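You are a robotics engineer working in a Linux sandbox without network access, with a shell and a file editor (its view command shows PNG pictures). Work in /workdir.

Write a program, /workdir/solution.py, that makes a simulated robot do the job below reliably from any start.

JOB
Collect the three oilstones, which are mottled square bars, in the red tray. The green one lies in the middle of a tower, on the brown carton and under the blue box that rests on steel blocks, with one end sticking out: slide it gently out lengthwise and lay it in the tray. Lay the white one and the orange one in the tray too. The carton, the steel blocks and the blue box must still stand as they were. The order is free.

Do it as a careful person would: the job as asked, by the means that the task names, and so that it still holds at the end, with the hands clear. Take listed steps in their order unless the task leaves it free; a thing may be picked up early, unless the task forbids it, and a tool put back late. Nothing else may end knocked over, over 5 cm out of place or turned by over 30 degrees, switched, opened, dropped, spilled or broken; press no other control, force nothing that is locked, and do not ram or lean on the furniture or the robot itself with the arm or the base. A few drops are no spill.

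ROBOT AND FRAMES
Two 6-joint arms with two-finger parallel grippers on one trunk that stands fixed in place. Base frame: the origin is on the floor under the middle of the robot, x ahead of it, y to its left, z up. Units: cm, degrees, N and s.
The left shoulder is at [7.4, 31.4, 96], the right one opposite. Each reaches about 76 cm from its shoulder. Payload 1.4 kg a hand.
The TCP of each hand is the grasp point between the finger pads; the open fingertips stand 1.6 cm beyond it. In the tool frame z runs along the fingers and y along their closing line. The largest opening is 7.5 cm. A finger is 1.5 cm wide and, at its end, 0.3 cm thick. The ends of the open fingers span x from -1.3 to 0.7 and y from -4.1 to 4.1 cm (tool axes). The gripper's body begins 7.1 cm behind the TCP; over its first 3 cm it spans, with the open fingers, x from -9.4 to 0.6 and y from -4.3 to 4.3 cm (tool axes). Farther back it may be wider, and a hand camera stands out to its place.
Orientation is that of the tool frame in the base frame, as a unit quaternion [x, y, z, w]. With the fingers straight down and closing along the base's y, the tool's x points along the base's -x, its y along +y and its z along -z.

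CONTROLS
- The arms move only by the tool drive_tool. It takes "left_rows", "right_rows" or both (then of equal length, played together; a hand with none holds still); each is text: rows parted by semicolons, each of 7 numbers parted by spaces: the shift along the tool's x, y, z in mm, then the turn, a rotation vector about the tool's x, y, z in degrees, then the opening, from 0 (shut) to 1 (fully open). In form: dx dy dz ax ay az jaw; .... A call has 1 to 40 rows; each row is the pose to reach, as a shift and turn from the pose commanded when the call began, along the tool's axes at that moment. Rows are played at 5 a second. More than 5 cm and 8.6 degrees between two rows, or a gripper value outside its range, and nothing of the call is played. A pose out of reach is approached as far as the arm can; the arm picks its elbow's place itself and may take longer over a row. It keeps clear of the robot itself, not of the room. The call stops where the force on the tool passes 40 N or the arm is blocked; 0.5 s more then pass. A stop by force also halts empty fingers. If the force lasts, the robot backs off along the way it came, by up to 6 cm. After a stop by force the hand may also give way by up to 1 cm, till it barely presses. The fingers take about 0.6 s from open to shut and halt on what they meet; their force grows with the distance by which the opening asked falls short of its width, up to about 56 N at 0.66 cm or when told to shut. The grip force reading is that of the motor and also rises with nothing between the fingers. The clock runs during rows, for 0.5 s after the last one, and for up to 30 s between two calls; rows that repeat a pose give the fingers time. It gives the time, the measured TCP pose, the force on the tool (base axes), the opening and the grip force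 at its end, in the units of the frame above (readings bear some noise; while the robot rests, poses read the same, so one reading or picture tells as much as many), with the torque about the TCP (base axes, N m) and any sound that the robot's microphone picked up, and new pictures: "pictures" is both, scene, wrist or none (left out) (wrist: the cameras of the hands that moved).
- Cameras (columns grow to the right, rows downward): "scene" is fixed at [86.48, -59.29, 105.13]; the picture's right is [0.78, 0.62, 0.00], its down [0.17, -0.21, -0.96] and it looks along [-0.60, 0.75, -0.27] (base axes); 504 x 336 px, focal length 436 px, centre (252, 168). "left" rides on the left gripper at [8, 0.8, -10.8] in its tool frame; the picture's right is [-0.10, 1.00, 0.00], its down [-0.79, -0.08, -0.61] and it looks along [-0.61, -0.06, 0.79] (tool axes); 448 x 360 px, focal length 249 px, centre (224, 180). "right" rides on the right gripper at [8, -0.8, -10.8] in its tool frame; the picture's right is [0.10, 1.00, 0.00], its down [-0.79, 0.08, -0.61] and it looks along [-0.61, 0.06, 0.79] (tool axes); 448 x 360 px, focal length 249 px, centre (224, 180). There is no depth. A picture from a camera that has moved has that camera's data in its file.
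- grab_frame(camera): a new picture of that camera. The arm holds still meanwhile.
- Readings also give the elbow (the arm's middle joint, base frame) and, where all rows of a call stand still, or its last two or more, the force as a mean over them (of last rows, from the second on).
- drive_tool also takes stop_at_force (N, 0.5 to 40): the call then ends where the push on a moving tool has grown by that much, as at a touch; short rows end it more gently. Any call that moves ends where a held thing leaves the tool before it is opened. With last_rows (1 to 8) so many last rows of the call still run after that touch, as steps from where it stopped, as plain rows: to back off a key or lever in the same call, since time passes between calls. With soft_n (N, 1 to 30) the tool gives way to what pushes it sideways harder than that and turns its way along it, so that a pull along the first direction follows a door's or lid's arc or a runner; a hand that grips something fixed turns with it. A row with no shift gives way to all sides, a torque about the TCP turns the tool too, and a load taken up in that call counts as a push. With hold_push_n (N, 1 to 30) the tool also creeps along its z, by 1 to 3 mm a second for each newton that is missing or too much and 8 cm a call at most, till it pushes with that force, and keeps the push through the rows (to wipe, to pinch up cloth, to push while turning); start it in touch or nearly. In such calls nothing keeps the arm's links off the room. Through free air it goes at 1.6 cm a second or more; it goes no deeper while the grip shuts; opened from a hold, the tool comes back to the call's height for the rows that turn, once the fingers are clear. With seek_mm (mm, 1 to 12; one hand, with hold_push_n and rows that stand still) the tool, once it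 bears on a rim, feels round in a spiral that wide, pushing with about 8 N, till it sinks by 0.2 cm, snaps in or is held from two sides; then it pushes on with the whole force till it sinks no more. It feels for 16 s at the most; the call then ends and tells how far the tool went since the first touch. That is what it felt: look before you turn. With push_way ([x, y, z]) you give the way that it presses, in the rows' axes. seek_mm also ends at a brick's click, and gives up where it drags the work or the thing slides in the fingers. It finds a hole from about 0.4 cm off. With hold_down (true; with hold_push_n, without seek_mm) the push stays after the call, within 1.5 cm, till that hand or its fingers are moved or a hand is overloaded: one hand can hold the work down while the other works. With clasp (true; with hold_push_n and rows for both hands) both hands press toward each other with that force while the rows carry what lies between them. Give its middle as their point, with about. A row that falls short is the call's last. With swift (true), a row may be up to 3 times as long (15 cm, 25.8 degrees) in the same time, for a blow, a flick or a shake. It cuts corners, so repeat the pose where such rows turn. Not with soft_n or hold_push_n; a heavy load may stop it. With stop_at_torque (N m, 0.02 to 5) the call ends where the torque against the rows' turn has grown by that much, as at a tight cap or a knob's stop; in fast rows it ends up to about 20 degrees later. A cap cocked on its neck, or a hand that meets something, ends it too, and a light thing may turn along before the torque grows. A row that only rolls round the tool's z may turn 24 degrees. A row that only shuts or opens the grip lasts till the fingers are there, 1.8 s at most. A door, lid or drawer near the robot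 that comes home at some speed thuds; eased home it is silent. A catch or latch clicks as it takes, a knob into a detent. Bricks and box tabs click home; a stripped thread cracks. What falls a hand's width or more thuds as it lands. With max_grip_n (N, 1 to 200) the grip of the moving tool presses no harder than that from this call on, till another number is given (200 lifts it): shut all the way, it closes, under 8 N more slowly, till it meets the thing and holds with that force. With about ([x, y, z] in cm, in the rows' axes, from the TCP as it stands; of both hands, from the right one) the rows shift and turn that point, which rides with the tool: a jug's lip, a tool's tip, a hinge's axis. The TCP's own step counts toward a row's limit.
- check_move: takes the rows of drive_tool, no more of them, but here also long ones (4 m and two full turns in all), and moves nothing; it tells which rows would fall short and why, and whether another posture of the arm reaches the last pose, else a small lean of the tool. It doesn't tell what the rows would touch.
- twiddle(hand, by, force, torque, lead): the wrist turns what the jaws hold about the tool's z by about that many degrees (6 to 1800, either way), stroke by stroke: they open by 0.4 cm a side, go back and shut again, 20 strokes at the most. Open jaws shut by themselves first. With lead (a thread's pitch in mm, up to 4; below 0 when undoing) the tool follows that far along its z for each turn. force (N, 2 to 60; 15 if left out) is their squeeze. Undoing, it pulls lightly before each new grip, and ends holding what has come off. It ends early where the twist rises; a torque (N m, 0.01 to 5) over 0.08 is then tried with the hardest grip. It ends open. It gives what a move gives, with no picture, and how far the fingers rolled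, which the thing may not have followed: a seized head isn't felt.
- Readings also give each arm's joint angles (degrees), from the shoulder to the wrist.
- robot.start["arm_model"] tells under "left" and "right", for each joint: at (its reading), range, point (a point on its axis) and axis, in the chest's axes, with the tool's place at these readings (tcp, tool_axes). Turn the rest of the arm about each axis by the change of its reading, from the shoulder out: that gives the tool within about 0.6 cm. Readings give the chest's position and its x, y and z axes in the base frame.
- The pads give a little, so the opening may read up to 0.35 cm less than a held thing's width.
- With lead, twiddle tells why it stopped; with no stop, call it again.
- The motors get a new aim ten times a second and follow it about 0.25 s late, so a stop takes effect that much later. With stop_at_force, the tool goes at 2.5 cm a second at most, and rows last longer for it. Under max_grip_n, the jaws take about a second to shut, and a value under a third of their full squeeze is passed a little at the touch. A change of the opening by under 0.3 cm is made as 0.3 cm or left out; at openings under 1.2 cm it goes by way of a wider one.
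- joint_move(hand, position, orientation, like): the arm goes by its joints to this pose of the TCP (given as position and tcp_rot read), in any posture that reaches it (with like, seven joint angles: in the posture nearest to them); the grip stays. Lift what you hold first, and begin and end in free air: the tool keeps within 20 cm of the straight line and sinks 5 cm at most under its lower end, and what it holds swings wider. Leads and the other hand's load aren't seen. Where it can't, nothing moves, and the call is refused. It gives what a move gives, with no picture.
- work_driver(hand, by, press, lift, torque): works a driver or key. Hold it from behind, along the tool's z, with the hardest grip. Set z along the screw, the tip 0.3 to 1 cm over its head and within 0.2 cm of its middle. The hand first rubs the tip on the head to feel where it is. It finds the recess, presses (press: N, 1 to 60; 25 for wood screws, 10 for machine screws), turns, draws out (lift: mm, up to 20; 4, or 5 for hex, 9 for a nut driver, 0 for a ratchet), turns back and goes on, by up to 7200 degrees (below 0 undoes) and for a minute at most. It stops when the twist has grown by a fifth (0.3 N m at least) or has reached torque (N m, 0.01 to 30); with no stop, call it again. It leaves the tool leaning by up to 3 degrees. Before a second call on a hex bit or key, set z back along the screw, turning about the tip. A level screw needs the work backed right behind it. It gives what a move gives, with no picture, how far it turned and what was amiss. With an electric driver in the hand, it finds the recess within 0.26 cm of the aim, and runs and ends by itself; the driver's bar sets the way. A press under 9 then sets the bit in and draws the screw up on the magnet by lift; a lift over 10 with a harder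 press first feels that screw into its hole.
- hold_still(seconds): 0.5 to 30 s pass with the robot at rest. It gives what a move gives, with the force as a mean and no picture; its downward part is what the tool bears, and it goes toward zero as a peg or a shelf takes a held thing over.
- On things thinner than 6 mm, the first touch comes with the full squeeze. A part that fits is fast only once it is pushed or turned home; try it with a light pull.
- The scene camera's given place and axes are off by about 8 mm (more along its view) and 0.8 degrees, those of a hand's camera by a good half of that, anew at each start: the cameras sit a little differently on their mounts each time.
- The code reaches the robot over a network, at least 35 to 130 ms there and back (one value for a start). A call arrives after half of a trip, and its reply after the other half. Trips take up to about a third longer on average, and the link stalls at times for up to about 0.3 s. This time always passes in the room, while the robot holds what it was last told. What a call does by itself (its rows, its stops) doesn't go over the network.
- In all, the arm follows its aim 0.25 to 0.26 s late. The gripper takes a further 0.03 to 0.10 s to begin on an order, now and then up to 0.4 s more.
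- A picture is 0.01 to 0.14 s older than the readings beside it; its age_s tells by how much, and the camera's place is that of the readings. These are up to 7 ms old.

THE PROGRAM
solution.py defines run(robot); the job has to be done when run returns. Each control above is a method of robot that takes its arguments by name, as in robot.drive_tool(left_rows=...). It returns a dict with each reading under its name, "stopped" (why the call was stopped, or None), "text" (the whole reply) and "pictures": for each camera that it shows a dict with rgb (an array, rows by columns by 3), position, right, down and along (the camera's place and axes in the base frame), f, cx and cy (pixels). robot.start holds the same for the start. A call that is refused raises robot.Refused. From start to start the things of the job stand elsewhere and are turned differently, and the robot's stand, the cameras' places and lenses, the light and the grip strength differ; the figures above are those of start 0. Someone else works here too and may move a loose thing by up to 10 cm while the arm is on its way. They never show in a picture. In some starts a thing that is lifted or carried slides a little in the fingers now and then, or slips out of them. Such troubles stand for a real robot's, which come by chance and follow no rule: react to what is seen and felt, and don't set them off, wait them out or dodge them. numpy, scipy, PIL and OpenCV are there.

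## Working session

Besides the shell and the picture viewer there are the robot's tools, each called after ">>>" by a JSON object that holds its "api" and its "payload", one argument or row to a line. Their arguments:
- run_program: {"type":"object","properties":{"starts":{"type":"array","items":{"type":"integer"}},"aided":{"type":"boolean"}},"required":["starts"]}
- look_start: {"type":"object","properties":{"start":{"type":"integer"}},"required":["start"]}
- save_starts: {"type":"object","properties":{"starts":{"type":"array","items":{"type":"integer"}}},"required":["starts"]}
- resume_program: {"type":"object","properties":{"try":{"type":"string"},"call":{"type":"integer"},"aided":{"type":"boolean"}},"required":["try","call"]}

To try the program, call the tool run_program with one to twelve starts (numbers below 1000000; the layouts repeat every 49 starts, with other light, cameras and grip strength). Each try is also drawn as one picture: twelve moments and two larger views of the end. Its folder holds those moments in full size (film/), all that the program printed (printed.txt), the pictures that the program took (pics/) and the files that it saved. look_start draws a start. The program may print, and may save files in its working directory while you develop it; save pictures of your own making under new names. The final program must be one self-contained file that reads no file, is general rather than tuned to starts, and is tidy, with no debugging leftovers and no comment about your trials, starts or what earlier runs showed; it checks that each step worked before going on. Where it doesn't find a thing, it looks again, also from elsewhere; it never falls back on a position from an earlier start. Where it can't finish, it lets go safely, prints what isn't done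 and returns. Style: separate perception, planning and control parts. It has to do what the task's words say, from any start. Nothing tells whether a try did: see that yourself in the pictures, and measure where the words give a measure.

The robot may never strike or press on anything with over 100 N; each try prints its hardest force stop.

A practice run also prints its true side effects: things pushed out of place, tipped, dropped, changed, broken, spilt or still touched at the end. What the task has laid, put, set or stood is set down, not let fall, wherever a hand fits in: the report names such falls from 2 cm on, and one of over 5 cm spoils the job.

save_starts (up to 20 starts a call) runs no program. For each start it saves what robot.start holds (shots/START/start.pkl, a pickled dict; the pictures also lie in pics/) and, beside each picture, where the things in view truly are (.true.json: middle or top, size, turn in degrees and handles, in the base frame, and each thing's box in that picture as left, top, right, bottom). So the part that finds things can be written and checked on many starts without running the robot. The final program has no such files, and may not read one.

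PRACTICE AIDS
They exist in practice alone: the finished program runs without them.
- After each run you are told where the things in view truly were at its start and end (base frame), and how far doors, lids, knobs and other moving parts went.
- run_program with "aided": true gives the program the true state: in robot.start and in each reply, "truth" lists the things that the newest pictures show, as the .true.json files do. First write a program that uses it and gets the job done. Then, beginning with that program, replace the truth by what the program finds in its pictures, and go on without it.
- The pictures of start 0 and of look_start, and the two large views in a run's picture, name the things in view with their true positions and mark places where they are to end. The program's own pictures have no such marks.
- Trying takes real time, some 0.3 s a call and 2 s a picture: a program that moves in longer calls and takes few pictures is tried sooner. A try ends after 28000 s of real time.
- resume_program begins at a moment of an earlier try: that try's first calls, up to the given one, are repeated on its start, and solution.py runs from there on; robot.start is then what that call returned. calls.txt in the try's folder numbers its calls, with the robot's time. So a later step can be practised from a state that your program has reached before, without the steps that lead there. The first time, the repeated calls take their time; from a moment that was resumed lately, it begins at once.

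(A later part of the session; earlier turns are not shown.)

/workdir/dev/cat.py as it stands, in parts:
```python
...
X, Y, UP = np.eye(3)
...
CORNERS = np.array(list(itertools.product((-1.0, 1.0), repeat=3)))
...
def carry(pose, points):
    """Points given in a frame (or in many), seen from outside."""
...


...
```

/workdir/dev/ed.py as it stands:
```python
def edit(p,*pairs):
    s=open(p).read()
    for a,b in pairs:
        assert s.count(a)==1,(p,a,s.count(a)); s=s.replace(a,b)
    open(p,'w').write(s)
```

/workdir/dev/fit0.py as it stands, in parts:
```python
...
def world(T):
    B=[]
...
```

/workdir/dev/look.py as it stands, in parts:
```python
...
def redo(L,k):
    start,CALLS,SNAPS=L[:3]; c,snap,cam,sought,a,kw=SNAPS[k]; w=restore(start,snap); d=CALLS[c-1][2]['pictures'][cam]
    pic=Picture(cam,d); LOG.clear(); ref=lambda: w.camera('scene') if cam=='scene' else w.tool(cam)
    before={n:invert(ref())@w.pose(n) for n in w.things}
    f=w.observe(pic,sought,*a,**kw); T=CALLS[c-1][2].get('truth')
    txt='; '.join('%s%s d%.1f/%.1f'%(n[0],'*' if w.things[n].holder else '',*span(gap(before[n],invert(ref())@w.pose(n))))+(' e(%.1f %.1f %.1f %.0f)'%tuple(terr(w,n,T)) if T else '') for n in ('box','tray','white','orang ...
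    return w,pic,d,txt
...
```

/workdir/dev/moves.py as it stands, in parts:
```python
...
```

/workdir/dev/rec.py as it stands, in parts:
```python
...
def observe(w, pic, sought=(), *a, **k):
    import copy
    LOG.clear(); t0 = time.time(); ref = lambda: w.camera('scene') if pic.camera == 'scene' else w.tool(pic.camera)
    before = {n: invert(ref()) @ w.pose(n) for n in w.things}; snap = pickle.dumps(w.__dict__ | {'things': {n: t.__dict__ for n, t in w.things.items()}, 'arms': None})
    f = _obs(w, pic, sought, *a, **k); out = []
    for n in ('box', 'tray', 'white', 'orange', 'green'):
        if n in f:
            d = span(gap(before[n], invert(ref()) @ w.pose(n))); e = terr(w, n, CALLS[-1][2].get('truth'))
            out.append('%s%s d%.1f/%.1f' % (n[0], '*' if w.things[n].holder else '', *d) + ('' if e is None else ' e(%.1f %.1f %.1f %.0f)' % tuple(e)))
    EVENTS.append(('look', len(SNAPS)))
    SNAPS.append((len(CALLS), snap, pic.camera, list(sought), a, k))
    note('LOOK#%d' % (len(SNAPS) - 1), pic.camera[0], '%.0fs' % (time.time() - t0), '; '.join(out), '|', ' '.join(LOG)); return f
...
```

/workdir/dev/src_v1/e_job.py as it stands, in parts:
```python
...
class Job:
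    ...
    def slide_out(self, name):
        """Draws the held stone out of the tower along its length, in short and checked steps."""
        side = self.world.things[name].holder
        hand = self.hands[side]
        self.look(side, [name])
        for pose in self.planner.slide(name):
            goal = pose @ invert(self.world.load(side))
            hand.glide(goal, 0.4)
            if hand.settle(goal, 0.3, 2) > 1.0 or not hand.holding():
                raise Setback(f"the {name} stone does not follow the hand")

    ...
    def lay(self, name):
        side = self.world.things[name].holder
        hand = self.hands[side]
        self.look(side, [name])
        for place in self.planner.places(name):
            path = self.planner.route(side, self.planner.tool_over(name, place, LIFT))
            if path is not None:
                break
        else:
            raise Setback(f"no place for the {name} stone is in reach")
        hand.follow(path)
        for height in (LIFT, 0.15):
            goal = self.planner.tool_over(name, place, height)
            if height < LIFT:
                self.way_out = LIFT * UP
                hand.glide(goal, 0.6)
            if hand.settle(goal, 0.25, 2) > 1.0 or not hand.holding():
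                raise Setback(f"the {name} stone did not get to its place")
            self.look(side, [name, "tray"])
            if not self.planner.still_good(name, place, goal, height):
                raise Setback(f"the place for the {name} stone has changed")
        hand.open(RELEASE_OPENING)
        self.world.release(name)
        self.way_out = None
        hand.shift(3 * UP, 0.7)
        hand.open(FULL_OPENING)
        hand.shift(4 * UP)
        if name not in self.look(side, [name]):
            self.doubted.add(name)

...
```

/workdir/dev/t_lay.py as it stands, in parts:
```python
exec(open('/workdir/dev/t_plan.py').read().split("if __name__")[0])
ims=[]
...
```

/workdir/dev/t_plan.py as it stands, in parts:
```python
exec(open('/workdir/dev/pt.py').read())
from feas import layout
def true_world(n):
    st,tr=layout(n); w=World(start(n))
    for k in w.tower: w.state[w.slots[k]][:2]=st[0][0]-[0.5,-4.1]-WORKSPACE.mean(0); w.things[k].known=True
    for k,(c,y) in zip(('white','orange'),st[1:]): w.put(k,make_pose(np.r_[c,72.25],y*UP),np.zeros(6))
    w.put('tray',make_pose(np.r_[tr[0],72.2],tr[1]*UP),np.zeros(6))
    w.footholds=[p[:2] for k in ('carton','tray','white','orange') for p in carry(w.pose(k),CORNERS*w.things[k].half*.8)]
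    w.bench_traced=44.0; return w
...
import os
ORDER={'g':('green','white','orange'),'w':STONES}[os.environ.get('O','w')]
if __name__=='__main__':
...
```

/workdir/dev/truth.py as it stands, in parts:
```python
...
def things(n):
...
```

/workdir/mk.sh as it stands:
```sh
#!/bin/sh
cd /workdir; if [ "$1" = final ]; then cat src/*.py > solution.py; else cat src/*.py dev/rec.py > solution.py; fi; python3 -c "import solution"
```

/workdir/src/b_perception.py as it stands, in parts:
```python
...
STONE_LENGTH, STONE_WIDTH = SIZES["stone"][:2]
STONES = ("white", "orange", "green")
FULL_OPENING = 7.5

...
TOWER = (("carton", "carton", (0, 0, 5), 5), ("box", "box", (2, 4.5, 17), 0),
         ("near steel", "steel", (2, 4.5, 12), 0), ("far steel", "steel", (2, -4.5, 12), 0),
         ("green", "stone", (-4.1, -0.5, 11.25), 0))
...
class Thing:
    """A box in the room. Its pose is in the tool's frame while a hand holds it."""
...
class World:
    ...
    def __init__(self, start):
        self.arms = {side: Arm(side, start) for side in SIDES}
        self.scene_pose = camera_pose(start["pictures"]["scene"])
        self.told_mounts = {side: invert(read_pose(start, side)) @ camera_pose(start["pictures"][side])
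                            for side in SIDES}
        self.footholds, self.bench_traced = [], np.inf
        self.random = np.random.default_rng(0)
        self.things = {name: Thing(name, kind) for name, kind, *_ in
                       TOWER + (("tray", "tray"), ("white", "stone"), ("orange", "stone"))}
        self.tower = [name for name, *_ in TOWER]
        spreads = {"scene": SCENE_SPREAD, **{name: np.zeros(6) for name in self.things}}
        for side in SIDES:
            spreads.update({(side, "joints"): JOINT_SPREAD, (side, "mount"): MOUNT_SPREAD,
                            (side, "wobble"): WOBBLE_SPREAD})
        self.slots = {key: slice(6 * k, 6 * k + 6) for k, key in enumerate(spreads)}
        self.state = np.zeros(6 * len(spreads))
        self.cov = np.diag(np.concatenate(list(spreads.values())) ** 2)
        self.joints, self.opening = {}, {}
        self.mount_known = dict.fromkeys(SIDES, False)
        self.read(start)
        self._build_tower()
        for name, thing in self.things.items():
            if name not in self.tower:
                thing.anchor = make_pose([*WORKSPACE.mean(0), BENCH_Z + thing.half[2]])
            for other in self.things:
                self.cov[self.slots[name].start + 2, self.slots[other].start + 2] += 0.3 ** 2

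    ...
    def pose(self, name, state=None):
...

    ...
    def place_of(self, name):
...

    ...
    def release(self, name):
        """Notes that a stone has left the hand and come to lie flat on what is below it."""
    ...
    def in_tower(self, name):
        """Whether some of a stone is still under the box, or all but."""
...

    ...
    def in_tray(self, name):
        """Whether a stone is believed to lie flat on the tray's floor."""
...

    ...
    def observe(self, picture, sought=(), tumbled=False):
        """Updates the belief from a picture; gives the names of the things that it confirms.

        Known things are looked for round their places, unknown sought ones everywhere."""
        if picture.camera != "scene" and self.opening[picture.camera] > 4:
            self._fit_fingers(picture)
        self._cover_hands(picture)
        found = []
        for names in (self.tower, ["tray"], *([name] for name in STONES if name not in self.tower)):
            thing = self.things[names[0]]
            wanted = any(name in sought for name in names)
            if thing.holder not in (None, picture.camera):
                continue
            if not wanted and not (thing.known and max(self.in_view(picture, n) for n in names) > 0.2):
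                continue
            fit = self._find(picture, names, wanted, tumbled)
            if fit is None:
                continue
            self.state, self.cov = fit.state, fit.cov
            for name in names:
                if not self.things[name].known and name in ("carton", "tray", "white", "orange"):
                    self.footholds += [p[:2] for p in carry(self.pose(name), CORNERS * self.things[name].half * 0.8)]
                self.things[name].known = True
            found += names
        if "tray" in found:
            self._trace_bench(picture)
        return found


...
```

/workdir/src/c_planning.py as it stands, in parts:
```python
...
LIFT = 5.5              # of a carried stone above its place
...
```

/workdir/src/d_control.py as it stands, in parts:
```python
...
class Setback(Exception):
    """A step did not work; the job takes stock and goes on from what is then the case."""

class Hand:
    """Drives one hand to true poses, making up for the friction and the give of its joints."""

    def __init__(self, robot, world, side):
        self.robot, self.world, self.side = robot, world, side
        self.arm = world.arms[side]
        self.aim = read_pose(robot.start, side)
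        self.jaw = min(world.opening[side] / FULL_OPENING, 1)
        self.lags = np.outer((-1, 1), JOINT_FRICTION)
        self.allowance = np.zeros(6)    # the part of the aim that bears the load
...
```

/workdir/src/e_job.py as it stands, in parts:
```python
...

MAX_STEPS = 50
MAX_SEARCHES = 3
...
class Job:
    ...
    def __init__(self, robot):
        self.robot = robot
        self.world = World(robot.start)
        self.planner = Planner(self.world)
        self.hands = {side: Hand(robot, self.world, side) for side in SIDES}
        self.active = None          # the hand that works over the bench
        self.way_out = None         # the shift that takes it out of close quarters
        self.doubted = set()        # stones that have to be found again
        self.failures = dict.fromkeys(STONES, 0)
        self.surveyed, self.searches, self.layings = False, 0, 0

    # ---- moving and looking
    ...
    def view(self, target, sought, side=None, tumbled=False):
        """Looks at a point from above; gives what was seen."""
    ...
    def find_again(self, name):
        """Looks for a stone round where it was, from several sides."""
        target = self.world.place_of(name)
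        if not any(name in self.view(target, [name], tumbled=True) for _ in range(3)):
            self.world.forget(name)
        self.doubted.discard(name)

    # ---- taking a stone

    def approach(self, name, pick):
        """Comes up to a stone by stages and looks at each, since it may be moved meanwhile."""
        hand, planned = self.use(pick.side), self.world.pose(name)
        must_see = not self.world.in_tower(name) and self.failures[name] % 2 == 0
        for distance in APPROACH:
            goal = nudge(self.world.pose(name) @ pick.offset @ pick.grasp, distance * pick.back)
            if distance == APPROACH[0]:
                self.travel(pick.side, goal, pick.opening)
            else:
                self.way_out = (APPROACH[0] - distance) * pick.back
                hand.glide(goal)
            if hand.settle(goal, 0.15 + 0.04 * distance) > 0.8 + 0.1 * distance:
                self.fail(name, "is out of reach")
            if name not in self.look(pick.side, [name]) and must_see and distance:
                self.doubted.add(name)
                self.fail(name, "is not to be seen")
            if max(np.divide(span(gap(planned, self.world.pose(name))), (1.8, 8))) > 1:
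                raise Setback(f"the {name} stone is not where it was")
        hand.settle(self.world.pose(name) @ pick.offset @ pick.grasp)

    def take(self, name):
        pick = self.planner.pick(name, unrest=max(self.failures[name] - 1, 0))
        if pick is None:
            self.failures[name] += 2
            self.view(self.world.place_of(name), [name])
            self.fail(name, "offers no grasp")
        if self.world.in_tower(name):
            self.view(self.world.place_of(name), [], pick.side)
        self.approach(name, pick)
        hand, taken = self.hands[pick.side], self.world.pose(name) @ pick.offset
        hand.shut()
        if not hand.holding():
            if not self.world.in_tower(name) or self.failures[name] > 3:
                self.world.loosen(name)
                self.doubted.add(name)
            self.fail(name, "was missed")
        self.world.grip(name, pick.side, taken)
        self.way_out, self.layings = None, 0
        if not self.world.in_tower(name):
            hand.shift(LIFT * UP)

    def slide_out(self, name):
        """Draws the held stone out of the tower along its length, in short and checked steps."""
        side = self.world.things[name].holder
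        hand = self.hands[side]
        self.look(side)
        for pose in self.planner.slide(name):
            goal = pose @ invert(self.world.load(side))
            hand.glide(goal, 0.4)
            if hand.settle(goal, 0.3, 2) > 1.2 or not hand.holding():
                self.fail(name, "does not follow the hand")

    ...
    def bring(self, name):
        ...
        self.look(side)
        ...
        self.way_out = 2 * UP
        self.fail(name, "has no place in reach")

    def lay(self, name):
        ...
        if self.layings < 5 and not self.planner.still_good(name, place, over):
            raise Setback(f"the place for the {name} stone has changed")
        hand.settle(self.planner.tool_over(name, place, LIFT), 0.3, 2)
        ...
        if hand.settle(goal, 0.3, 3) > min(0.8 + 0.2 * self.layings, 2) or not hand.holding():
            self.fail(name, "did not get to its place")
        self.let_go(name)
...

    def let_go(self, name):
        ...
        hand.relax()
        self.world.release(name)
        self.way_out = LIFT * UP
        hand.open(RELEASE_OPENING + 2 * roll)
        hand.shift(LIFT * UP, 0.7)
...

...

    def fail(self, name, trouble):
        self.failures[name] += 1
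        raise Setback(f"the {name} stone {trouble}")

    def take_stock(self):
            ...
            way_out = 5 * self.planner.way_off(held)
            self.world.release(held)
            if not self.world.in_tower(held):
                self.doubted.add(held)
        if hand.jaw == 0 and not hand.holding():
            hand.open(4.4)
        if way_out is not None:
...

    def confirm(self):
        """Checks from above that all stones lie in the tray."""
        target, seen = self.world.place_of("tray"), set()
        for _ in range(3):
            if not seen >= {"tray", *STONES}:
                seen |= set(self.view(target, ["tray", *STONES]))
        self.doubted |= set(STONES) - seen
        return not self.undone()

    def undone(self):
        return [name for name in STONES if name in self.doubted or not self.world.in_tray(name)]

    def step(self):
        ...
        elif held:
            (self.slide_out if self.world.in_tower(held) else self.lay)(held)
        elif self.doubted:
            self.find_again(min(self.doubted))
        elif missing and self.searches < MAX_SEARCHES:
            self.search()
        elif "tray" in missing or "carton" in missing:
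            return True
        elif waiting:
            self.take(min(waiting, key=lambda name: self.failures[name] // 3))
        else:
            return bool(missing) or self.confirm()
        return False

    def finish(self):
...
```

```bash
cd /workdir && cp -r src dev/src_v2 && cat > /tmp/e1.py <<'EOF'
import sys; sys.path.insert(0,'/workdir/dev')
from ed import edit
edit('/workdir/src/b_perception.py',
('''STONES = ("white", "orange", "green")
''','''LOOSE_STONES = ("first loose", "second loose")   # the white and the orange one, as they are found
STONES = (*LOOSE_STONES, "green")
'''),
('''        self.things = {name: Thing(name, kind) for name, kind, *_ in
                       TOWER + (("tray", "tray"), ("white", "stone"), ("orange", "stone"))}
''','''        parts = (*TOWER, ("tray", "tray"), *((name, "stone") for name in LOOSE_STONES))
        self.things = {name: Thing(name, kind) for name, kind, *_ in parts}
'''),
('''                if not self.things[name].known and name in ("carton", "tray", "white", "orange"):
                    self.footholds += [p[:2] for p in carry(self.pose(name), CORNERS * self.things[name].half * 0.8)]
''','''                if not self.things[name].known and name in ("carton", "tray", *LOOSE_STONES):
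                    self.footholds.extend(carry(self.pose(name), 0.8 * CORNERS * self.things[name].half)[:, :2])
'''))
edit('/workdir/src/d_control.py',
('''class Hand:
''','''class Changed(Setback):
    """The things are no longer as they were when the step was planned."""


class Hand:
'''))
edit('/workdir/src/e_job.py',
('''        self.surveyed, self.searches, self.layings = False, 0, 0
''','''        self.surveyed, self.tray_checked = False, True
        self.searches = self.layings = 0
'''),
('''        self.doubted.discard(name)

''','''        self.doubted.discard(name)

    def check_tray(self):
        """Looks from above at the stones in the tray, since laying one may nudge the others."""
        laid, seen = set(filter(self.world.in_tray, STONES)), set()
        for _ in range(3):
            if not seen >= {"tray", *laid}:
                seen.update(self.view(self.world.place_of("tray"), ["tray", *laid]))
        self.doubted |= laid - seen
        self.tray_checked = True

'''),
('''self.fail(name, "is out of reach")''','''raise Setback(f"the {name} stone is out of reach")'''),
('''self.fail(name, "is not to be seen")''','''raise Setback(f"the {name} stone is not to be seen")'''),
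('''raise Setback(f"the {name} stone is not where it was")''','''raise Changed(f"the {name} stone is not where it was")'''),
('''self.fail(name, "offers no grasp")''','''raise Setback(f"the {name} stone offers no grasp")'''),
('''self.fail(name, "was missed")''','''raise Setback(f"the {name} stone was missed")'''),
('''self.fail(name, "does not follow the hand")''','''raise Setback(f"the {name} stone does not follow the hand")'''),
('''self.fail(name, "has no place in reach")''','''raise Setback(f"the {name} stone has no place in reach")'''),
('''raise Setback(f"the place for the {name} stone has changed")''','''raise Changed(f"the place for the {name} stone has changed")'''),
('''self.fail(name, "did not get to its place")''','''raise Setback(f"the {name} stone did not get to its place")'''),
('''        self.world.release(name)
        self.way_out = LIFT * UP
''','''        self.world.release(name)
        self.way_out, self.tray_checked = LIFT * UP, not self.world.in_tray(name)
'''),
('''    def fail(self, name, trouble):
        self.failures[name] += 1
        raise Setback(f"the {name} stone {trouble}")
''','''    def attempt(self, action, name):
        """Does something with a stone, and keeps count of the failures with it."""
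        try:
            action(name)
        except Setback as setback:
            self.failures[name] += not isinstance(setback, Changed)
            raise
'''),
('''            self.world.release(held)
            if not self.world.in_tower(held):
                self.doubted.add(held)
''','''            self.world.release(held)
            if not self.world.in_tower(held):
                self.doubted.add(held)
                self.tray_checked = not any(map(self.world.in_tray, STONES))
'''),
('''    def confirm(self):
        """Checks from above that all stones lie in the tray."""
        target, seen = self.world.place_of("tray"), set()
        for _ in range(3):
            if not seen >= {"tray", *STONES}:
                seen |= set(self.view(target, ["tray", *STONES]))
        self.doubted |= set(STONES) - seen
        return not self.undone()

''',''),
('''            (self.slide_out if self.world.in_tower(held) else self.lay)(held)
        elif self.doubted:
            self.find_again(min(self.doubted))
''','''            self.attempt(self.slide_out if self.world.in_tower(held) else self.lay, held)
        elif self.doubted:
            self.find_again(min(self.doubted))
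        elif not self.tray_checked:
            self.check_tray()
'''),
('''        elif "tray" in missing or "carton" in missing:
            return True
        elif waiting:
            self.take(min(waiting, key=lambda name: self.failures[name] // 3))
        else:
            return bool(missing) or self.confirm()
        return False
''','''        elif waiting and "tray" not in missing and "carton" not in missing:
            self.attempt(self.take, min(waiting, key=lambda name: self.failures[name] // 3))
        else:
            return True
        return False
'''),
('MAX_STEPS = 50','MAX_STEPS = 60'))
edit('/workdir/dev/rec.py',("for n in ('box', 'tray', 'white', 'orange', 'green'):","for n in ('box', 'tray', *STONES):"))
edit('/workdir/dev/t_plan.py',("zip(('white','orange'),st[1:])","zip(LOOSE_STONES,st[1:])"),("for k in ('carton','tray','white','orange')","for k in ('carton','tray',*LOOSE_STONES)"),("('green','white','orange')","('green',*LOOSE_STONES)"))
EOF
python3 /tmp/e1.py && grep -n "white\|orange" dev/look.py dev/t_scene.py dev/t_lay.py dev/pt.py dev/moves.py dev/aims.py | cut -c1-200; ./mk.sh && time dev/plan_all.sh && cut -c1-210 /tmp/plan.txt
```

```text
dev/look.py:15:    txt='; '.join('%s%s d%.1f/%.1f'%(n[0],'*' if w.things[n].holder else '',*span(gap(before[n],invert(ref())@w.pose(n))))+(' e(%.1f %.1f %.1f %.0f)'%tuple(terr(w,n,T)) if T else '') fo
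dev/t_scene.py:5:    pic=Picture('scene',s['pictures']['scene']); f=w.observe(pic,sought=['carton','tray','white','orange'])
dev/t_scene.py:6:    T=truth_things(n); e={k:terr(w,k,T) for k in ('box','tray','white','orange') if w.things[k].known}; dup=len(e)==4 and np.linalg.norm(origin(w.pose('white'))-origin(w.pose('orange'
dev/t_lay.py:5:    for k,c in (('carton',(160,110,60)),('green',(0,160,0)),('box',(0,0,255)),('tray',(220,0,0)),('white',(120,120,120)),('orange',(255,140,0))):
0 ok  5s f:L s2.0 t12>T 6 | s:R s0.0 t-26>T 7 | g:L s5.2 t44 r8 o6>T 14
1 ok  9s f:R s0.0 t33>T 7 | s:R s2.0 t24>T 7 | g:R s-5.4 t-7 r-90>(39,-35) 19 | g:R s2.0 t12>T 7
2 ok  8s f:L s0.0 t39>T 7 | s:R s4.0 t-0>T 7 | g:R s-5.4 t-4 r-90>T 12
3 ok  7s f:L s0.0 t24>T 6 | s:R s0.0 t12>T 6 | g:L s-4.9 t-13>T 10
4 ok  8s f:R s5.2 t39>T 10 | s:R s2.0 t24>T 7 | g:R s-5.4 t-7 r-90>(50,-37) 18 | g:R s2.0 t24>T 6
5 ok  9s f:R s4.0 t44 r-11>T 10 | s:R s4.0 t12>T 7 | g:L s-4.0 t-0>(48,7) 20 | g:R s4.0 t24>T 7
6 ok  6s f:L s2.0 t24 o6>T 7 | s:R s0.0 t33 o4>T 9 | g:L s-5.2 t3 r-8 o6>T l15 d1.2 21
7 ok  9s f:L s5.2 t49 o6>T 9 | s:R s5.2 t39>T 9 | g:L s-5.6 t-22 r-90>(49,12) 22 | g:L s5.2 t44>T 8
8 ok  9s f:R s2.0 t39>T 8 | s:R s2.0 t44>T 8 | g:L s-5.4 t-7 r-90>(45,13) 19 | g:R s2.0 t39>T 7
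9 ok  8s f:R s3.0 t49>T 8 | s:R s5.2 t39>T 8 | g:R s-5.4 t-7 r-90>(49,-36) 20 | g:R s4.0 t33>T 8
10 ok  14s f:R s5.2 t49>T 10 | s:R s5.2 t49>T l12 13 | g:L s-5.6 t-22 r-90>(47,38) 23 !R2 | g:L s5.2 t49>T 9
11 ok  8s f:L s2.0 t-0 r-11 g-16 o6>T 10 | s:R s4.0 t12>T 7 | g:L s-4.9 t-17>T 8
12 ok  7s f:R s2.0 t24>T 7 | s:R s0.0 t12>T 7 | g:R s-5.4 t-7 r-82>T 12
13 ok  8s f:L s5.2 t49>T 10 | s:R s3.0 t49>T 8 | g:L s-5.4 t-10 r-90>(44,13) 20 | g:R s2.0 t44>T 7
14 ok  8s f:R s5.2 t49>T 8 | s:R s5.2 t44 g-30>T 11 | g:L s-5.4 t-13 r-90>(44,13) 20 | g:R s4.0 t24>T 7
15 ok  12s f:R s2.0 t24>T 8 | s:R s2.0 t33>T 7 | g:R s-5.4 t-7 r-90>(40,-12) 20 | g:L s2.0 t44>T 7
16 ok  5s f:L s2.0 t12>T 6 | s:R s0.0 t-0>T 7 | g:R s-5.6 t-22 r-82>T 15
17 ok  8s f:R s2.0 t44 r-11 g16>T 12 | s:R s0.0 t33>T 8 | g:R s-5.4 t-10 r-90>(44,-24) 20 | g:R s2.0 t39>T 7
18 ok  6s f:L s2.0 t24>T 6 | s:R s5.2 t39>T 8 | g:L s5.2 t39>T 14
19 ok  11s f:R s2.0 t33>T 7 | s:R s2.0 t33>T 7 | g:R s-5.4 t-7 r-90>(39,-4) 18 | g:L s2.0 t33>T 6
20 ok  13s f:R s2.0 t33>T 7 | s:R s2.0 t24 o6>T 8 | g:R s-5.4 t-7 r-90>(37,-5) 19 | g:L s4.0 t24>T 7
21 ok  5s f:L s4.0 t24 r-20 o6>T 12 | s:R s0.0 t24>T 7 | g:L s5.2 t39>T 11
22 ok  7s f:L s5.2 t49>T 9 | s:R s5.2 t49>T 10 | g:L s-5.4 t-7 r-90>(50,15) 22 | g:R s5.2 t49>T 10
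23 ok  4s f:R s0.0 t-14 r-11>T 9 | s:R s2.0 t12>T 7 | g:R s-5.4 t-7 r-82>T 11
24 ok  4s f:L s4.0 t33>T 7 | s:R s4.0 t24>T 7 | g:L s-5.2 t3 r-8 o6>T 12
25 ok  5s f:R s2.0 t24>T 6 | s:R s2.0 t-0>T 6 | g:R s5.2 t49>T 12
26 ok  5s f:L s5.2 t49 r20 o6>T 17 | s:R s4.0 t44 g30>T 12 | g:L s-5.4 t-7 r-90>(50,11) 23 | g:R s5.2 t39>T 9
27 ok  6s f:L s-2.0 t39>T 8 | s:R s5.2 t39>T 8 | g:L s5.2 t39>T 11
28 ok  9s f:L s0.0 t44>T 9 | s:R s2.0 t39>T 7 | g:L s-5.4 t-7 r-90>(49,20) 19 | g:L s0.0 t44>T 7
29 ok  5s f:R s4.0 t24>T 7 | s:R s0.0 t12>T 6 | g:R s5.2 t49>T 10
30 ok  7s f:R s3.0 t49>T 9 | s:R s3.0 t49>T 9 | g:L s-5.4 t-7 r-90>(51,5) 20 | g:R s3.0 t44>T 7
31 ok  8s f:R s2.0 t33>T 7 | s:R s4.0 t24>T 7 | g:L s-5.6 t-22 r-90>T l25 21
32 ok  9s f:L s2.0 t39>T 7 | s:R s2.0 t33>T 8 | g:R s-5.4 t-7 r-90>T l12 21
33 ok  6s f:R s2.0 t12>T 6 | s:R s0.0 t24>T 7 | g:R s5.2 t44>T 10
34 ok  6s f:R s3.0 t49>T 8 | s:R s5.2 t39>T 8 | g:R s-5.4 t-7 r-90>(51,-34) 20 | g:R s4.0 t33>T 8
35 ok  6s f:L s2.0 t33>T 7 | s:R s5.2 t39>T 9 | g:L s-4.9 t-22 r-8 o6>T 12
36 ok  5s f:R s5.2 t44 o6>T 8 | s:R s4.0 t-0>T 6 | g:R s5.2 t49>T 10
37 ok  10s f:L s5.2 t49 o4>T 11 | s:R s0.0 t-0>T 6 | g:R s-5.4 t-4 r-90>T 14
38 ok  12s f:R s2.0 t12>T 6 | s:R s2.0 t12>T 7 | g:L s-4.0 t-0>(39,6) 17 | g:R s2.0 t12>T 7
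39 ok  6s f:L s2.0 t12>T 6 | s:R s4.0 t12>T 7 | g:L s-5.2 t3 r-8 o6>T l12 14
40 ok  10s f:R s2.0 t33>T 7 | s:R s0.0 t12>T 6 | g:L s-4.0 t-0>(44,3) 18 | g:R s2.0 t12>T 7
41 ok  6s f:L s4.0 t39>T 9 | s:R s2.0 t33>T 8 | g:L s-4.0 t-14>T 10
42 ok  5s f:R s4.0 t12 r-11>T 8 | s:R s4.0 t-0 o6>T 7 | g:R s5.2 t44>T 10
43 ok  8s f:R s5.2 t49>T 9 | s:R s2.0 t24>T 7 | g:R s-5.4 t-7 r-90>(45,-28) 20 | g:R s2.0 t24>T 6
44 ok  9s f:L s2.0 t39 r20 g-30 o6>T 16 | s:R s2.0 t24>T 8 | g:L s-5.4 t-13 r-90>(49,18) 20 | g:R s3.0 t44>T 7
45 ok  10s f:L s3.0 t49>T 9 | s:R s0.0 t-26>T l25 18 | g:R s-5.6 t-17 r-90>(41,-10) 22 | g:L s5.2 t44>T 8
46 ok  9s f:L s4.0 t12>T 6 | s:R s0.0 t12>T 6 | g:L s-4.9 t-17>T 8
47 ok  9s f:R s2.0 t39>T 7 | s:R s0.0 t-0 r20 o6>T 11 | g:R s-5.4 t-13 r-90>(43,8) 21 | g:L s4.0 t24>T 7
48 ok  11s f:R s5.2 t39>T 7 | s:R s4.0 t24>T 7 | g:R s-5.4 t-10 r-90>(45,-27) 19 | g:R s4.0 t12>T 7
real	3m17.722s
user	6m6.524s
sys	0m7.209s
```

```bash
cd /workdir && cat > /tmp/e2.py <<'EOF'
import sys; sys.path.insert(0,'/workdir/dev')
from ed import edit
edit('/workdir/src/e_job.py',
('''self.way_out, self.tray_checked = LIFT * UP, not self.world.in_tray(name)''','''self.way_out, self.tray_checked = LIFT * UP, False'''),
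('''                self.tray_checked = not any(map(self.world.in_tray, STONES))
''','''                self.tray_checked = False
'''))
EOF
python3 /tmp/e2.py; sed -i "s/for n in ('box','tray','white','orange','green')/for n in ('box','tray',*STONES)/" dev/look.py; grep -c white dev/look.py; ./mk.sh
```

```text
0
```

>>> {"api": "run_program", "payload": {
  "starts": [23,17,31,32,33,34,35,36,37,38,39,40],
  "aided": true
}}

```text
start 23: the program ran to its end; ended at 241 s after 125 calls; force stops 0; side effects: none; picture: runs/016_start23/film.png
truly, at the start (base frame, cm): oilstone middle [57.5, 16.9, 82.2], turned -90.0 degrees; reject tray top [49.8, -18.3, 71.5], turned -88.0 degrees; oilstone middle [54.0, 2.1, 72.2], turned 110.0 degrees; oilstone middle [54.7, -36.9, 72.2], turned -13.0 degrees; spares box middle [52.5, 23.0, 88.0], turned -90.0 degrees; reject tray middle [49.8, -18.3, 72.2], turned -88.0 degrees; steel block blank middle [52.5, 23.0, 82.0], turned -90.0 degrees; steel block blank middle [61.5, 23.0, 84.0], turned -90.0 degrees; steel block blank middle [61.5, 23.0, 82.0], turned -90.0 degrees; carton middle [57.0, 21.0, 76.0], turned -85.0 degrees
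truly, at the end (base frame, cm): oilstone middle [45.8, -17.1, 72.7], turned 92.0 degrees; reject tray top [49.8, -18.3, 71.5], turned -88.0 degrees; oilstone middle [49.4, -18.4, 72.7], turned 92.0 degrees; oilstone middle [53.4, -19.1, 72.7], turned -89.0 degrees; spares box middle [52.5, 23.0, 88.0], turned -90.0 degrees; steel block blank middle [52.5, 23.0, 82.0], turned -90.0 degrees; steel block blank middle [61.5, 23.0, 84.0], turned -89.0 degrees
[51] the second loose stone is not where it was
[125] Done: the three stones lie in the tray.

start 17: the program ran to its end; ended at 285 s after 147 calls; force stops 0; side effects: none; picture: runs/016_start17/film.png
truly, at the start (base frame, cm): oilstone middle [60.2, 25.9, 82.2], turned -90.0 degrees; reject tray top [65.2, -16.4, 71.5], turned -114.0 degrees; oilstone middle [45.2, 13.0, 72.2], turned 143.0 degrees; oilstone middle [44.5, -24.4, 72.2], turned -88.0 degrees; spares box middle [55.2, 32.0, 88.0], turned -90.0 degrees; steel block blank middle [55.2, 32.0, 82.0], turned -90.0 degrees; steel block blank middle [64.2, 32.0, 84.0], turned -90.0 degrees; carton middle [59.7, 30.0, 76.0], turned -85.0 degrees; steel block blank middle [64.2, 32.0, 82.0], turned -90.0 degrees
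truly, at the end (base frame, cm): oilstone middle [65.3, -16.3, 72.7], turned -8.0 degrees; reject tray top [65.2, -16.4, 71.5], turned -114.0 degrees; oilstone middle [67.2, -11.8, 72.7], turned 172.0 degrees; oilstone middle [62.9, -21.6, 72.7], turned 156.0 degrees; spares box middle [55.2, 32.0, 88.0], turned -90.0 degrees; steel block blank middle [55.2, 32.0, 82.0], turned -90.0 degrees
[147] Done: the three stones lie in the tray.

start 31: the program ran to its end; ended at 208 s after 116 calls; force stops 0; side effects: none; picture: runs/016_start31/film.png
truly, at the start (base frame, cm): oilstone middle [62.9, 30.9, 82.2], turned -90.0 degrees; reject tray top [54.8, -9.1, 71.5], turned -126.0 degrees; oilstone middle [43.9, 11.9, 72.2], turned -89.0 degrees; oilstone middle [61.0, -28.4, 72.2], turned 0.0 degrees; spares box middle [57.9, 37.0, 88.0], turned -90.0 degrees; reject tray middle [54.8, -9.1, 72.2], turned -126.0 degrees; steel block blank middle [57.9, 37.0, 82.0], turned -90.0 degrees; carton middle [62.4, 35.0, 76.0], turned -85.0 degrees; steel block blank middle [66.9, 37.0, 84.0], turned -90.0 degrees
truly, at the end (base frame, cm): oilstone middle [51.7, -8.4, 72.7], turned 55.0 degrees; reject tray top [54.8, -9.1, 71.5], turned -126.0 degrees; oilstone middle [54.8, -9.4, 72.7], turned -127.0 degrees; oilstone middle [56.8, -13.2, 72.7], turned 54.0 degrees; spares box middle [57.9, 37.0, 88.0], turned -90.0 degrees; steel block blank middle [57.9, 37.0, 82.0], turned -90.0 degrees
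[116] Done: the three stones lie in the tray.

start 32: the program ran to its end; ended at 237 s after 124 calls; force stops 0; side effects: none; picture: runs/016_start32/film.png
truly, at the start (base frame, cm): oilstone middle [55.8, 20.9, 82.2], turned -90.0 degrees; reject tray top [59.5, -3.3, 71.5], turned -29.0 degrees; oilstone middle [38.0, 8.5, 72.2], turned -66.0 degrees; oilstone middle [46.5, -30.3, 72.2], turned -178.0 degrees; spares box middle [50.8, 27.0, 88.0], turned -90.0 degrees; steel block blank middle [50.8, 27.0, 84.0], turned -90.0 degrees; steel block blank middle [50.8, 27.0, 82.0], turned -90.0 degrees; steel block blank middle [59.8, 27.0, 84.0], turned -90.0 degrees; steel block blank middle [59.8, 27.0, 82.0], turned -90.0 degrees; carton middle [55.3, 25.0, 76.0], turned -85.0 degrees
truly, at the end (base frame, cm): oilstone middle [60.6, 0.9, 72.7], turned 150.0 degrees; reject tray top [59.5, -3.3, 71.5], turned -29.0 degrees; oilstone middle [58.4, -3.1, 72.7], turned -30.0 degrees; oilstone middle [55.8, -5.7, 72.7], turned 151.0 degrees; spares box middle [50.8, 27.0, 88.0], turned -90.0 degrees; steel block blank middle [50.8, 27.0, 84.0], turned -90.0 degrees; steel block blank middle [50.8, 27.0, 82.0], turned -90.0 degrees; steel block blank middle [59.8, 27.0, 84.0], turned -90.0 degrees; steel block blank middle [59.8, 27.0, 82.0], turned -90.0 degrees; carton middle [55.3, 25.0, 76.0], turned -85.0 degrees
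[124] Done: the three stones lie in the tray.

start 33: the program ran to its end; ended at 210 s after 117 calls; force stops 0; side effects: none; picture: runs/016_start33/film.png
truly, at the start (base frame, cm): oilstone middle [47.5, 18.2, 82.2], turned -90.0 degrees; reject tray top [53.4, -10.1, 71.5], turned -1.0 degrees; oilstone middle [37.7, 4.7, 72.2], turned 146.0 degrees; oilstone middle [49.7, -29.3, 72.2], turned -114.0 degrees; spares box middle [42.5, 24.3, 88.0], turned -90.0 degrees; steel block blank middle [42.5, 24.3, 84.0], turned -90.0 degrees; steel block blank middle [42.5, 24.3, 82.0], turned -90.0 degrees; steel block blank middle [51.5, 24.3, 84.0], turned -90.0 degrees; steel block blank middle [51.5, 24.3, 82.0], turned -90.0 degrees; carton middle [47.0, 22.3, 76.0], turned -85.0 degrees; reject tray middle [53.4, -10.1, 72.2], turned -1.0 degrees
truly, at the end (base frame, cm): oilstone middle [51.5, -6.0, 72.7], turned 178.0 degrees; reject tray top [53.4, -10.1, 71.5], turned -1.0 degrees; oilstone middle [52.3, -10.1, 72.7], turned 179.0 degrees; oilstone middle [52.2, -14.1, 72.7], turned 179.0 degrees; spares box middle [42.5, 24.3, 88.0], turned -90.0 degrees; steel block blank middle [42.5, 24.3, 84.0], turned -90.0 degrees; steel block blank middle [42.5, 24.3, 82.0], turned -90.0 degrees; steel block blank middle [51.5, 24.3, 84.0], turned -90.0 degrees; steel block blank middle [51.5, 24.3, 82.0], turned -90.0 degrees; carton middle [47.0, 22.3, 76.0], turned -85.0 degrees
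[117] Done: the three stones lie in the tray.

start 34: the program ran to its end; ended at 432 s after 227 calls; force stops 0; side effects: none; picture: runs/016_start34/film.png
truly, at the start (base frame, cm): oilstone middle [61.7, 20.9, 82.2], turned -90.0 degrees; reject tray top [68.2, -13.9, 71.5], turned -8.0 degrees; oilstone middle [56.6, 9.2, 72.2], turned -124.0 degrees; oilstone middle [60.9, -36.5, 72.2], turned -155.0 degrees; spares box middle [56.7, 27.0, 88.0], turned -90.0 degrees; steel block blank middle [56.7, 27.0, 84.0], turned -90.0 degrees; steel block blank middle [56.7, 27.0, 82.0], turned -90.0 degrees
truly, at the end (base frame, cm): oilstone middle [66.2, -17.5, 72.7], turned -7.0 degrees; oilstone middle [67.4, -14.1, 72.7], turned 172.0 degrees; oilstone middle [66.1, -9.8, 72.7], turned 172.0 degrees; spares box middle [56.7, 27.0, 88.0], turned -90.0 degrees; steel block blank middle [56.7, 27.0, 84.0], turned -90.0 degrees; steel block blank middle [56.7, 27.0, 82.0], turned -90.0 degrees
[79] the green stone is not where it was
[93] the green stone was missed
[227] Done: the three stones lie in the tray.

start 35: the program ran to its end; ended at 247 s after 120 calls; force stops 0; side effects: none; picture: runs/016_start35/film.png
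truly, at the start (base frame, cm): oilstone middle [57.5, 41.3, 82.2], turned -90.0 degrees; reject tray top [56.0, 3.6, 71.5], turned -80.0 degrees; oilstone middle [50.9, 27.4, 72.2], turned -23.0 degrees; oilstone middle [57.5, -16.9, 72.2], turned -176.0 degrees; spares box middle [52.5, 47.4, 88.0], turned -90.0 degrees; steel block blank middle [52.5, 47.4, 82.0], turned -90.0 degrees; reject tray middle [56.0, 3.6, 72.2], turned -80.0 degrees; carton middle [57.0, 45.4, 76.0], turned -85.0 degrees; steel block blank middle [61.5, 47.4, 84.0], turned -90.0 degrees; steel block blank middle [61.5, 47.4, 82.0], turned -90.0 degrees
truly, at the end (base frame, cm): oilstone middle [59.9, 4.1, 72.7], turned 99.0 degrees; reject tray top [56.0, 3.6, 71.5], turned -80.0 degrees; oilstone middle [56.0, 4.4, 72.7], turned -80.0 degrees; oilstone middle [52.5, 1.6, 72.7], turned -80.0 degrees; spares box middle [52.6, 47.4, 88.0], turned -90.0 degrees; steel block blank middle [52.6, 47.4, 82.0], turned -90.0 degrees; carton middle [57.0, 45.4, 76.0], turned -85.0 degrees; steel block blank middle [61.6, 47.4, 84.0], turned -90.0 degrees; steel block blank middle [61.6, 47.4, 82.0], turned -90.0 degrees
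[50] the second loose stone is not where it was
[120] Done: the three stones lie in the tray.

start 36: the program ran to its end; ended at 513 s after 238 calls; force stops 0; side effects: none; picture: runs/016_start36/film.png
truly, at the start (base frame, cm): oilstone middle [52.5, 12.6, 82.2], turned -90.0 degrees; reject tray top [52.0, -19.3, 71.5], turned -112.0 degrees; oilstone middle [52.3, 2.6, 72.2], turned 12.0 degrees; oilstone middle [41.1, -41.2, 72.2], turned -19.0 degrees; spares box middle [47.5, 18.7, 88.0], turned -90.0 degrees; steel block blank middle [47.5, 18.7, 84.0], turned -90.0 degrees; steel block blank middle [47.5, 18.7, 82.0], turned -90.0 degrees; reject tray middle [52.0, -19.3, 72.2], turned -112.0 degrees; steel block blank middle [56.5, 18.7, 84.0], turned -90.0 degrees; steel block blank middle [56.5, 18.7, 82.0], turned -90.0 degrees; carton middle [52.0, 16.7, 76.0], turned -85.0 degrees
truly, at the end (base frame, cm): oilstone middle [56.5, -19.1, 72.7], turned 68.0 degrees; reject tray top [52.0, -19.3, 71.5], turned -112.0 degrees; oilstone middle [52.1, -19.7, 72.7], turned 67.0 degrees; oilstone middle [48.8, -17.0, 72.7], turned 68.0 degrees; spares box middle [47.5, 18.9, 88.0], turned -90.0 degrees; steel block blank middle [47.5, 18.9, 84.0], turned -89.0 degrees; steel block blank middle [47.5, 18.9, 82.0], turned -89.0 degrees; steel block blank middle [56.5, 19.0, 84.0], turned -90.0 degrees; steel block blank middle [56.5, 19.0, 82.0], turned -89.0 degrees
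[42] the second loose stone is not where it was
[92] the right hand was stopped: stopped in row 5 (right hand): the held thing left the tool; t
[113] the green stone is out of reach
[116] the green stone is not to be seen
[137] the green stone offers no grasp
[204] the green stone was missed
[226] the place for the green stone has changed
[238] Done: the three stones lie in the tray.

start 37: the program ran to its end; ended at 711 s after 308 calls; force stops 0; side effects: none; picture: runs/016_start37/film.png
truly, at the start (base frame, cm): oilstone middle [47.5, 27.0, 82.2], turned -90.0 degrees; reject tray top [50.5, -6.5, 71.5], turned 46.0 degrees; oilstone middle [49.0, 18.7, 72.2], turned 13.0 degrees; oilstone middle [40.0, -21.9, 72.2], turned 0.0 degrees; spares box middle [42.5, 33.1, 88.0], turned -90.0 degrees; steel block blank middle [42.5, 33.1, 84.0], turned -90.0 degrees; steel block blank middle [42.5, 33.1, 82.0], turned -90.0 degrees; steel block blank middle [51.5, 33.1, 84.0], turned -90.0 degrees; steel block blank middle [51.5, 33.1, 82.0], turned -90.0 degrees; carton middle [47.0, 31.1, 76.0], turned -85.0 degrees; reject tray middle [50.5, -6.5, 72.2], turned 46.0 degrees
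truly, at the end (base frame, cm): oilstone middle [47.5, 27.0, 82.2], turned -90.0 degrees; oilstone middle [54.8, -2.4, 72.7], turned -44.0 degrees; oilstone middle [46.0, -10.8, 72.7], turned -43.0 degrees; spares box middle [42.5, 33.1, 88.0], turned -90.0 degrees; steel block blank middle [42.5, 33.1, 84.0], turned -90.0 degrees; steel block blank middle [42.5, 33.1, 82.0], turned -90.0 degrees; steel block blank middle [51.5, 33.1, 84.0], turned -90.0 degrees; steel block blank middle [51.5, 33.1, 82.0], turned -90.0 degrees; carton middle [47.0, 31.1, 76.0], turned -85.0 degrees
[32] the left hand was stopped: stopped in row 8 (left hand): the held thing left the tool; the
[110] the green stone is not where it was
[127] the green stone was missed
[227] the green stone offers no grasp
[308] Not done: these stones are not in the tray: green

start 38: the program ran to its end; ended at 270 s after 144 calls; force stops 0; side effects: none; picture: runs/016_start38/film.png
truly, at the start (base frame, cm): oilstone middle [49.0, 25.9, 82.2], turned -90.0 degrees; reject tray top [52.3, -9.7, 71.5], turned -9.0 degrees; oilstone middle [40.6, 5.4, 72.2], turned -171.0 degrees; oilstone middle [41.9, -33.5, 72.2], turned 15.0 degrees; spares box middle [44.0, 32.0, 88.0], turned -90.0 degrees; steel block blank middle [44.0, 32.0, 82.0], turned -90.0 degrees; steel block blank middle [53.0, 32.0, 84.0], turned -90.0 degrees; steel block blank middle [53.0, 32.0, 82.0], turned -90.0 degrees; carton middle [48.5, 30.0, 76.0], turned -85.0 degrees; reject tray middle [52.3, -9.7, 72.2], turned -9.0 degrees
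truly, at the end (base frame, cm): oilstone middle [50.5, -13.6, 72.7], turned -9.0 degrees; reject tray top [52.3, -9.7, 71.5], turned -9.0 degrees; oilstone middle [51.4, -9.7, 72.7], turned 172.0 degrees; oilstone middle [51.9, -5.6, 72.7], turned -8.0 degrees; spares box middle [44.0, 32.0, 88.0], turned -90.0 degrees; steel block blank middle [44.0, 32.0, 82.0], turned -90.0 degrees; steel block blank middle [53.0, 32.0, 84.0], turned -90.0 degrees; steel block blank middle [53.0, 32.0, 82.0], turned -90.0 degrees; carton middle [48.5, 30.0, 76.0], turned -85.0 degrees
[144] Done: the three stones lie in the tray.

start 39: the program ran to its end; ended at 258 s after 119 calls; force stops 0; side effects: none; picture: runs/016_start39/film.png
truly, at the start (base frame, cm): oilstone middle [57.5, 34.8, 82.2], turned -90.0 degrees; reject tray top [47.7, 6.5, 71.5], turned 176.0 degrees; oilstone middle [47.5, 22.9, 72.2], turned 43.0 degrees; oilstone middle [51.9, -23.9, 72.2], turned -127.0 degrees; spares box middle [52.5, 40.9, 88.0], turned -90.0 degrees; steel block blank middle [52.5, 40.9, 84.0], turned -90.0 degrees; steel block blank middle [52.5, 40.9, 82.0], turned -90.0 degrees; reject tray middle [47.7, 6.5, 72.2], turned 176.0 degrees; steel block blank middle [61.5, 40.9, 84.0], turned -90.0 degrees; carton middle [57.0, 38.9, 76.0], turned -85.0 degrees; steel block blank middle [61.5, 40.9, 82.0], turned -90.0 degrees
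truly, at the end (base frame, cm): oilstone middle [46.2, 10.2, 72.7], turned -5.0 degrees; reject tray top [47.7, 6.6, 71.5], turned 177.0 degrees; oilstone middle [47.5, 6.4, 72.7], turned -6.0 degrees; oilstone middle [46.3, 2.7, 72.7], turned 177.0 degrees; spares box middle [52.5, 40.9, 88.0], turned -90.0 degrees; steel block blank middle [52.5, 40.9, 84.0], turned -90.0 degrees; steel block blank middle [52.5, 40.9, 82.0], turned -90.0 degrees; steel block blank middle [61.5, 40.9, 84.0], turned -90.0 degrees; carton middle [57.0, 38.9, 76.0], turned -85.0 degrees; steel block blank middle [61.5, 40.9, 82.0], turned -90.0 degrees
[21] the first loose stone is not where it was
[119] Done: the three stones lie in the tray.

start 40: the program ran to its end; ended at 212 s after 116 calls; force stops 0; side effects: none; picture: runs/016_start40/film.png
truly, at the start (base frame, cm): oilstone middle [52.5, 26.5, 82.2], turned -90.0 degrees; reject tray top [49.1, -13.6, 71.5], turned 180.0 degrees; oilstone middle [46.9, 9.5, 72.2], turned -82.0 degrees; oilstone middle [48.6, -29.0, 72.2], turned 22.0 degrees; spares box middle [47.5, 32.6, 88.0], turned -90.0 degrees; reject tray middle [49.1, -13.6, 72.2], turned 180.0 degrees; steel block blank middle [47.5, 32.6, 84.0], turned -90.0 degrees; steel block blank middle [47.5, 32.6, 82.0], turned -90.0 degrees; steel block blank middle [56.5, 32.6, 84.0], turned -90.0 degrees; steel block blank middle [56.5, 32.6, 82.0], turned -90.0 degrees; carton middle [52.0, 30.6, 76.0], turned -85.0 degrees
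truly, at the end (base frame, cm): oilstone middle [47.1, -17.4, 72.7], turned 0.0 degrees; reject tray top [49.1, -13.6, 71.5], turned 180.0 degrees; oilstone middle [48.8, -13.7, 72.7], turned -179.0 degrees; oilstone middle [48.0, -9.4, 72.7], turned 0.0 degrees; spares box middle [47.5, 32.6, 88.0], turned -90.0 degrees; steel block blank middle [47.5, 32.6, 84.0], turned -90.0 degrees; steel block blank middle [47.5, 32.6, 82.0], turned -90.0 degrees; steel block blank middle [56.5, 32.6, 84.0], turned -90.0 degrees; steel block blank middle [56.5, 32.6, 82.0], turned -90.0 degrees; carton middle [52.0, 30.6, 76.0], turned -85.0 degrees
[116] Done: the three stones lie in the tray.
```

```bash
cd /workdir; cat dev/n; dev/n 016_start37 85 175 200; dev/moves.py 016_start37 85 230 2>/dev/null || python3 dev/moves.py 016_start37 85 230
```

```text
#!/bin/sh
# n RUN first last : notes between two call numbers, short
awk -F: -v a=$2 -v b=$3 '$1>=a && $1<=b' /workdir/runs/$1/notes.txt | sed 's/ e([^)]*)//g; s/; [bg] d[0-9.\/]*//; s/  */ /g; s/array//' | cut -c1-${4:-170}
87: SHUT 2.45
88: settle [ 0.11 0.03 -0.12 0.11 0.03 0.15]
89: LOOK#23 r 1s t d0.1/0.2; f d0.1/0.2; s* d0.1/0.8 | t 0.62/0.27/0.3/1 f 0.94/0.32/0.6/0 s 0.64/0.33/0.5/1
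89: PLACES second loose (True, ([-6. , 0. , 0.55, 0. , 0. , 90. ])) cost 3.3
90: settle [-0.04 -0.01 -0.01 0.24 -0.38 0.18]
91: LOOK#24 r 1s t d0.5/0.2; f d0.5/0.1; s* d0.1/1.2 | t 0.61/0.73/0.4/8 f 0.84/0.56/1.0/1 s+ 0.78/0.40/0.5/0
93: settle [-0.1 -0.14 0.08 -0.22 -0.23 -0.33]
95: settle [-0.18 -0.13 -0.08 -0.27 0.29 0.14]
98: settle [-0.37 -0.12 -0.48 -0.25 0.62 0.1 ]
99: LOOK#25 r 1s t d0.2/0.4; f d0.2/0.5; s d0.3/0.5 | t 0.65/0.62/0.4/3 f 0.85/0.54/0.9/1 s 0.86/0.53/1.0/1
102: LOOK#26 r 1s b d0.2/0.2; t d0.1/0.3; f d0.1/0.3; s d0.1/0.3 | c 0.55/0.27/0.4/0 t 0.62/0.88/1.0/1 f 0.86/0.55/1.0/0 s 0.78/0.68/1.0/1
102: PICK green R s-5.4 t-4 r-90 cost 13.5
104: LOOK#27 r 0s b d1.2/1.4 | c 0.68/0.52/0.9/29
106: settle [-0.06 0.08 0.09 1.11 -0.15 -0.15]
107: LOOK#28 r 2s b d1.0/1.4 | c 0.60/0.00/0.3/12 !f 0.55/0.00/0.3/0
109: settle [-0.08 0.07 -0.07 0.19 -0.18 -0.03]
110: LOOK#29 r 1s b d4.6/0.2 | c+ 0.36/0.22/0.6/1
110: SETBACK the green stone is not where it was
111: settle [-0.03 -0.06 -0.64 -0.39 0.18 -0.08]
111: PICK green R s-5.4 t-4 r-90 cost 13.3
114: LOOK#30 r 1s | !c 0.02/0.07/0.9/1
115: settle [ 0.11 -0.07 -0.12 -0.4 0.37 -0.06]
116: LOOK#31 r 1s b d0.6/0.6 | c 0.39/0.25/0.6/6
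118: settle [-0.01 0.08 0.19 0.4 -0.17 -0.02]
119: LOOK#32 r 2s | !c 0.23/0.18/0.6/0
121: settle [-0.01 0.06 0. 0.01 0.02 0.03]
122: LOOK#33 r 2s | !c+ 0.22/0.25/0.7/2
123: settle [ 0.04 -0.02 0.03 0.24 0.04 -0.2 ]
127: SHUT 0.00
127: SETBACK the green stone was missed
129: settle [ 0.02 -0.22 -0.63 0.13 0.11 -0.19]
129: PICK green R s-5.4 t-4 r-90 cost 13.2
132: LOOK#34 r 1s t d0.5/0.4; f d0.6/0.4 | !c 0.13/0.19/1.0/1 t 0.52/0.46/0.4/2 f 0.74/0.46/0.9/4
133: settle [ 0.12 -0.1 0.04 -0.53 -0.16 -0.04]
134: LOOK#35 r 2s b d0.2/0.3 | c 0.40/0.23/0.6/1
136: settle [-0.08 0.12 0.05 0.44 -0.08 0.16]
137: LOOK#36 r 2s | !c 0.24/0.23/0.6/3
141: settle [-0.01 0.07 0.03 -0.14 0.08 0.04]
142: LOOK#37 r 2s | !c+ 0.22/0.25/0.7/3
143: settle [-0.01 0.06 0.01 -0.25 0.08 -0.08]
147: SHUT 0.00
147: SETBACK the green stone was missed
149: settle [-0.1 0.22 -0.36 0.04 -0.05 0.1 ]
149: PICK green R s-5.4 t-4 r-90 cost 13.4
153: LOOK#38 r 0s | !c 0.04/0.11/1.0/0
155: settle [ 0.12 -0.18 -0.14 -0.65 0.09 0.05]
156: LOOK#39 r 2s b d0.2/0.3 | c 0.41/0.25/0.6/2
158: settle [-0.03 -0.04 0.18 0.55 -0.26 0.12]
159: LOOK#40 r 2s | !c 0.23/0.16/0.6/0
161: settle [-0.06 -0.06 -0.06 -0.09 -0.06 -0.06]
162: LOOK#41 r 2s | !c+ 0.18/0.23/0.7/3
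163: settle [-0.03 -0.05 0.13 0.03 -0.16 -0.29]
167: SHUT 0.00
167: SETBACK the green stone was missed
169: settle [-0.09 0.03 -0.21 0.44 -0.01 0.04]
169: PICK green R s-5.4 t-4 r-90 cost 13.9
172: LOOK#42 r 0s | !c 0.13/0.16/1.0/4
174: settle [ 0.03 0.09 0.15 0.39 -0.17 0.13]
175: LOOK#43 r 2s b d0.1/0.2 | c 0.37/0.31/0.6/1
88 182s driv lstone [ 40.2 -22.   77.5   0. ]
90 186s driv lstone [ 46.6 -10.4  78.2 -44. ]
92 187s driv lstone [ 45.9 -11.   77.4 -44. ]
93 188s driv lstone [ 46.1 -10.8  78.2 -44. ]
94 191s driv lstone [ 45.6 -10.9  72.8 -43. ]
95 191s driv lstone [ 46.  -10.8  72.8 -43. ]
```

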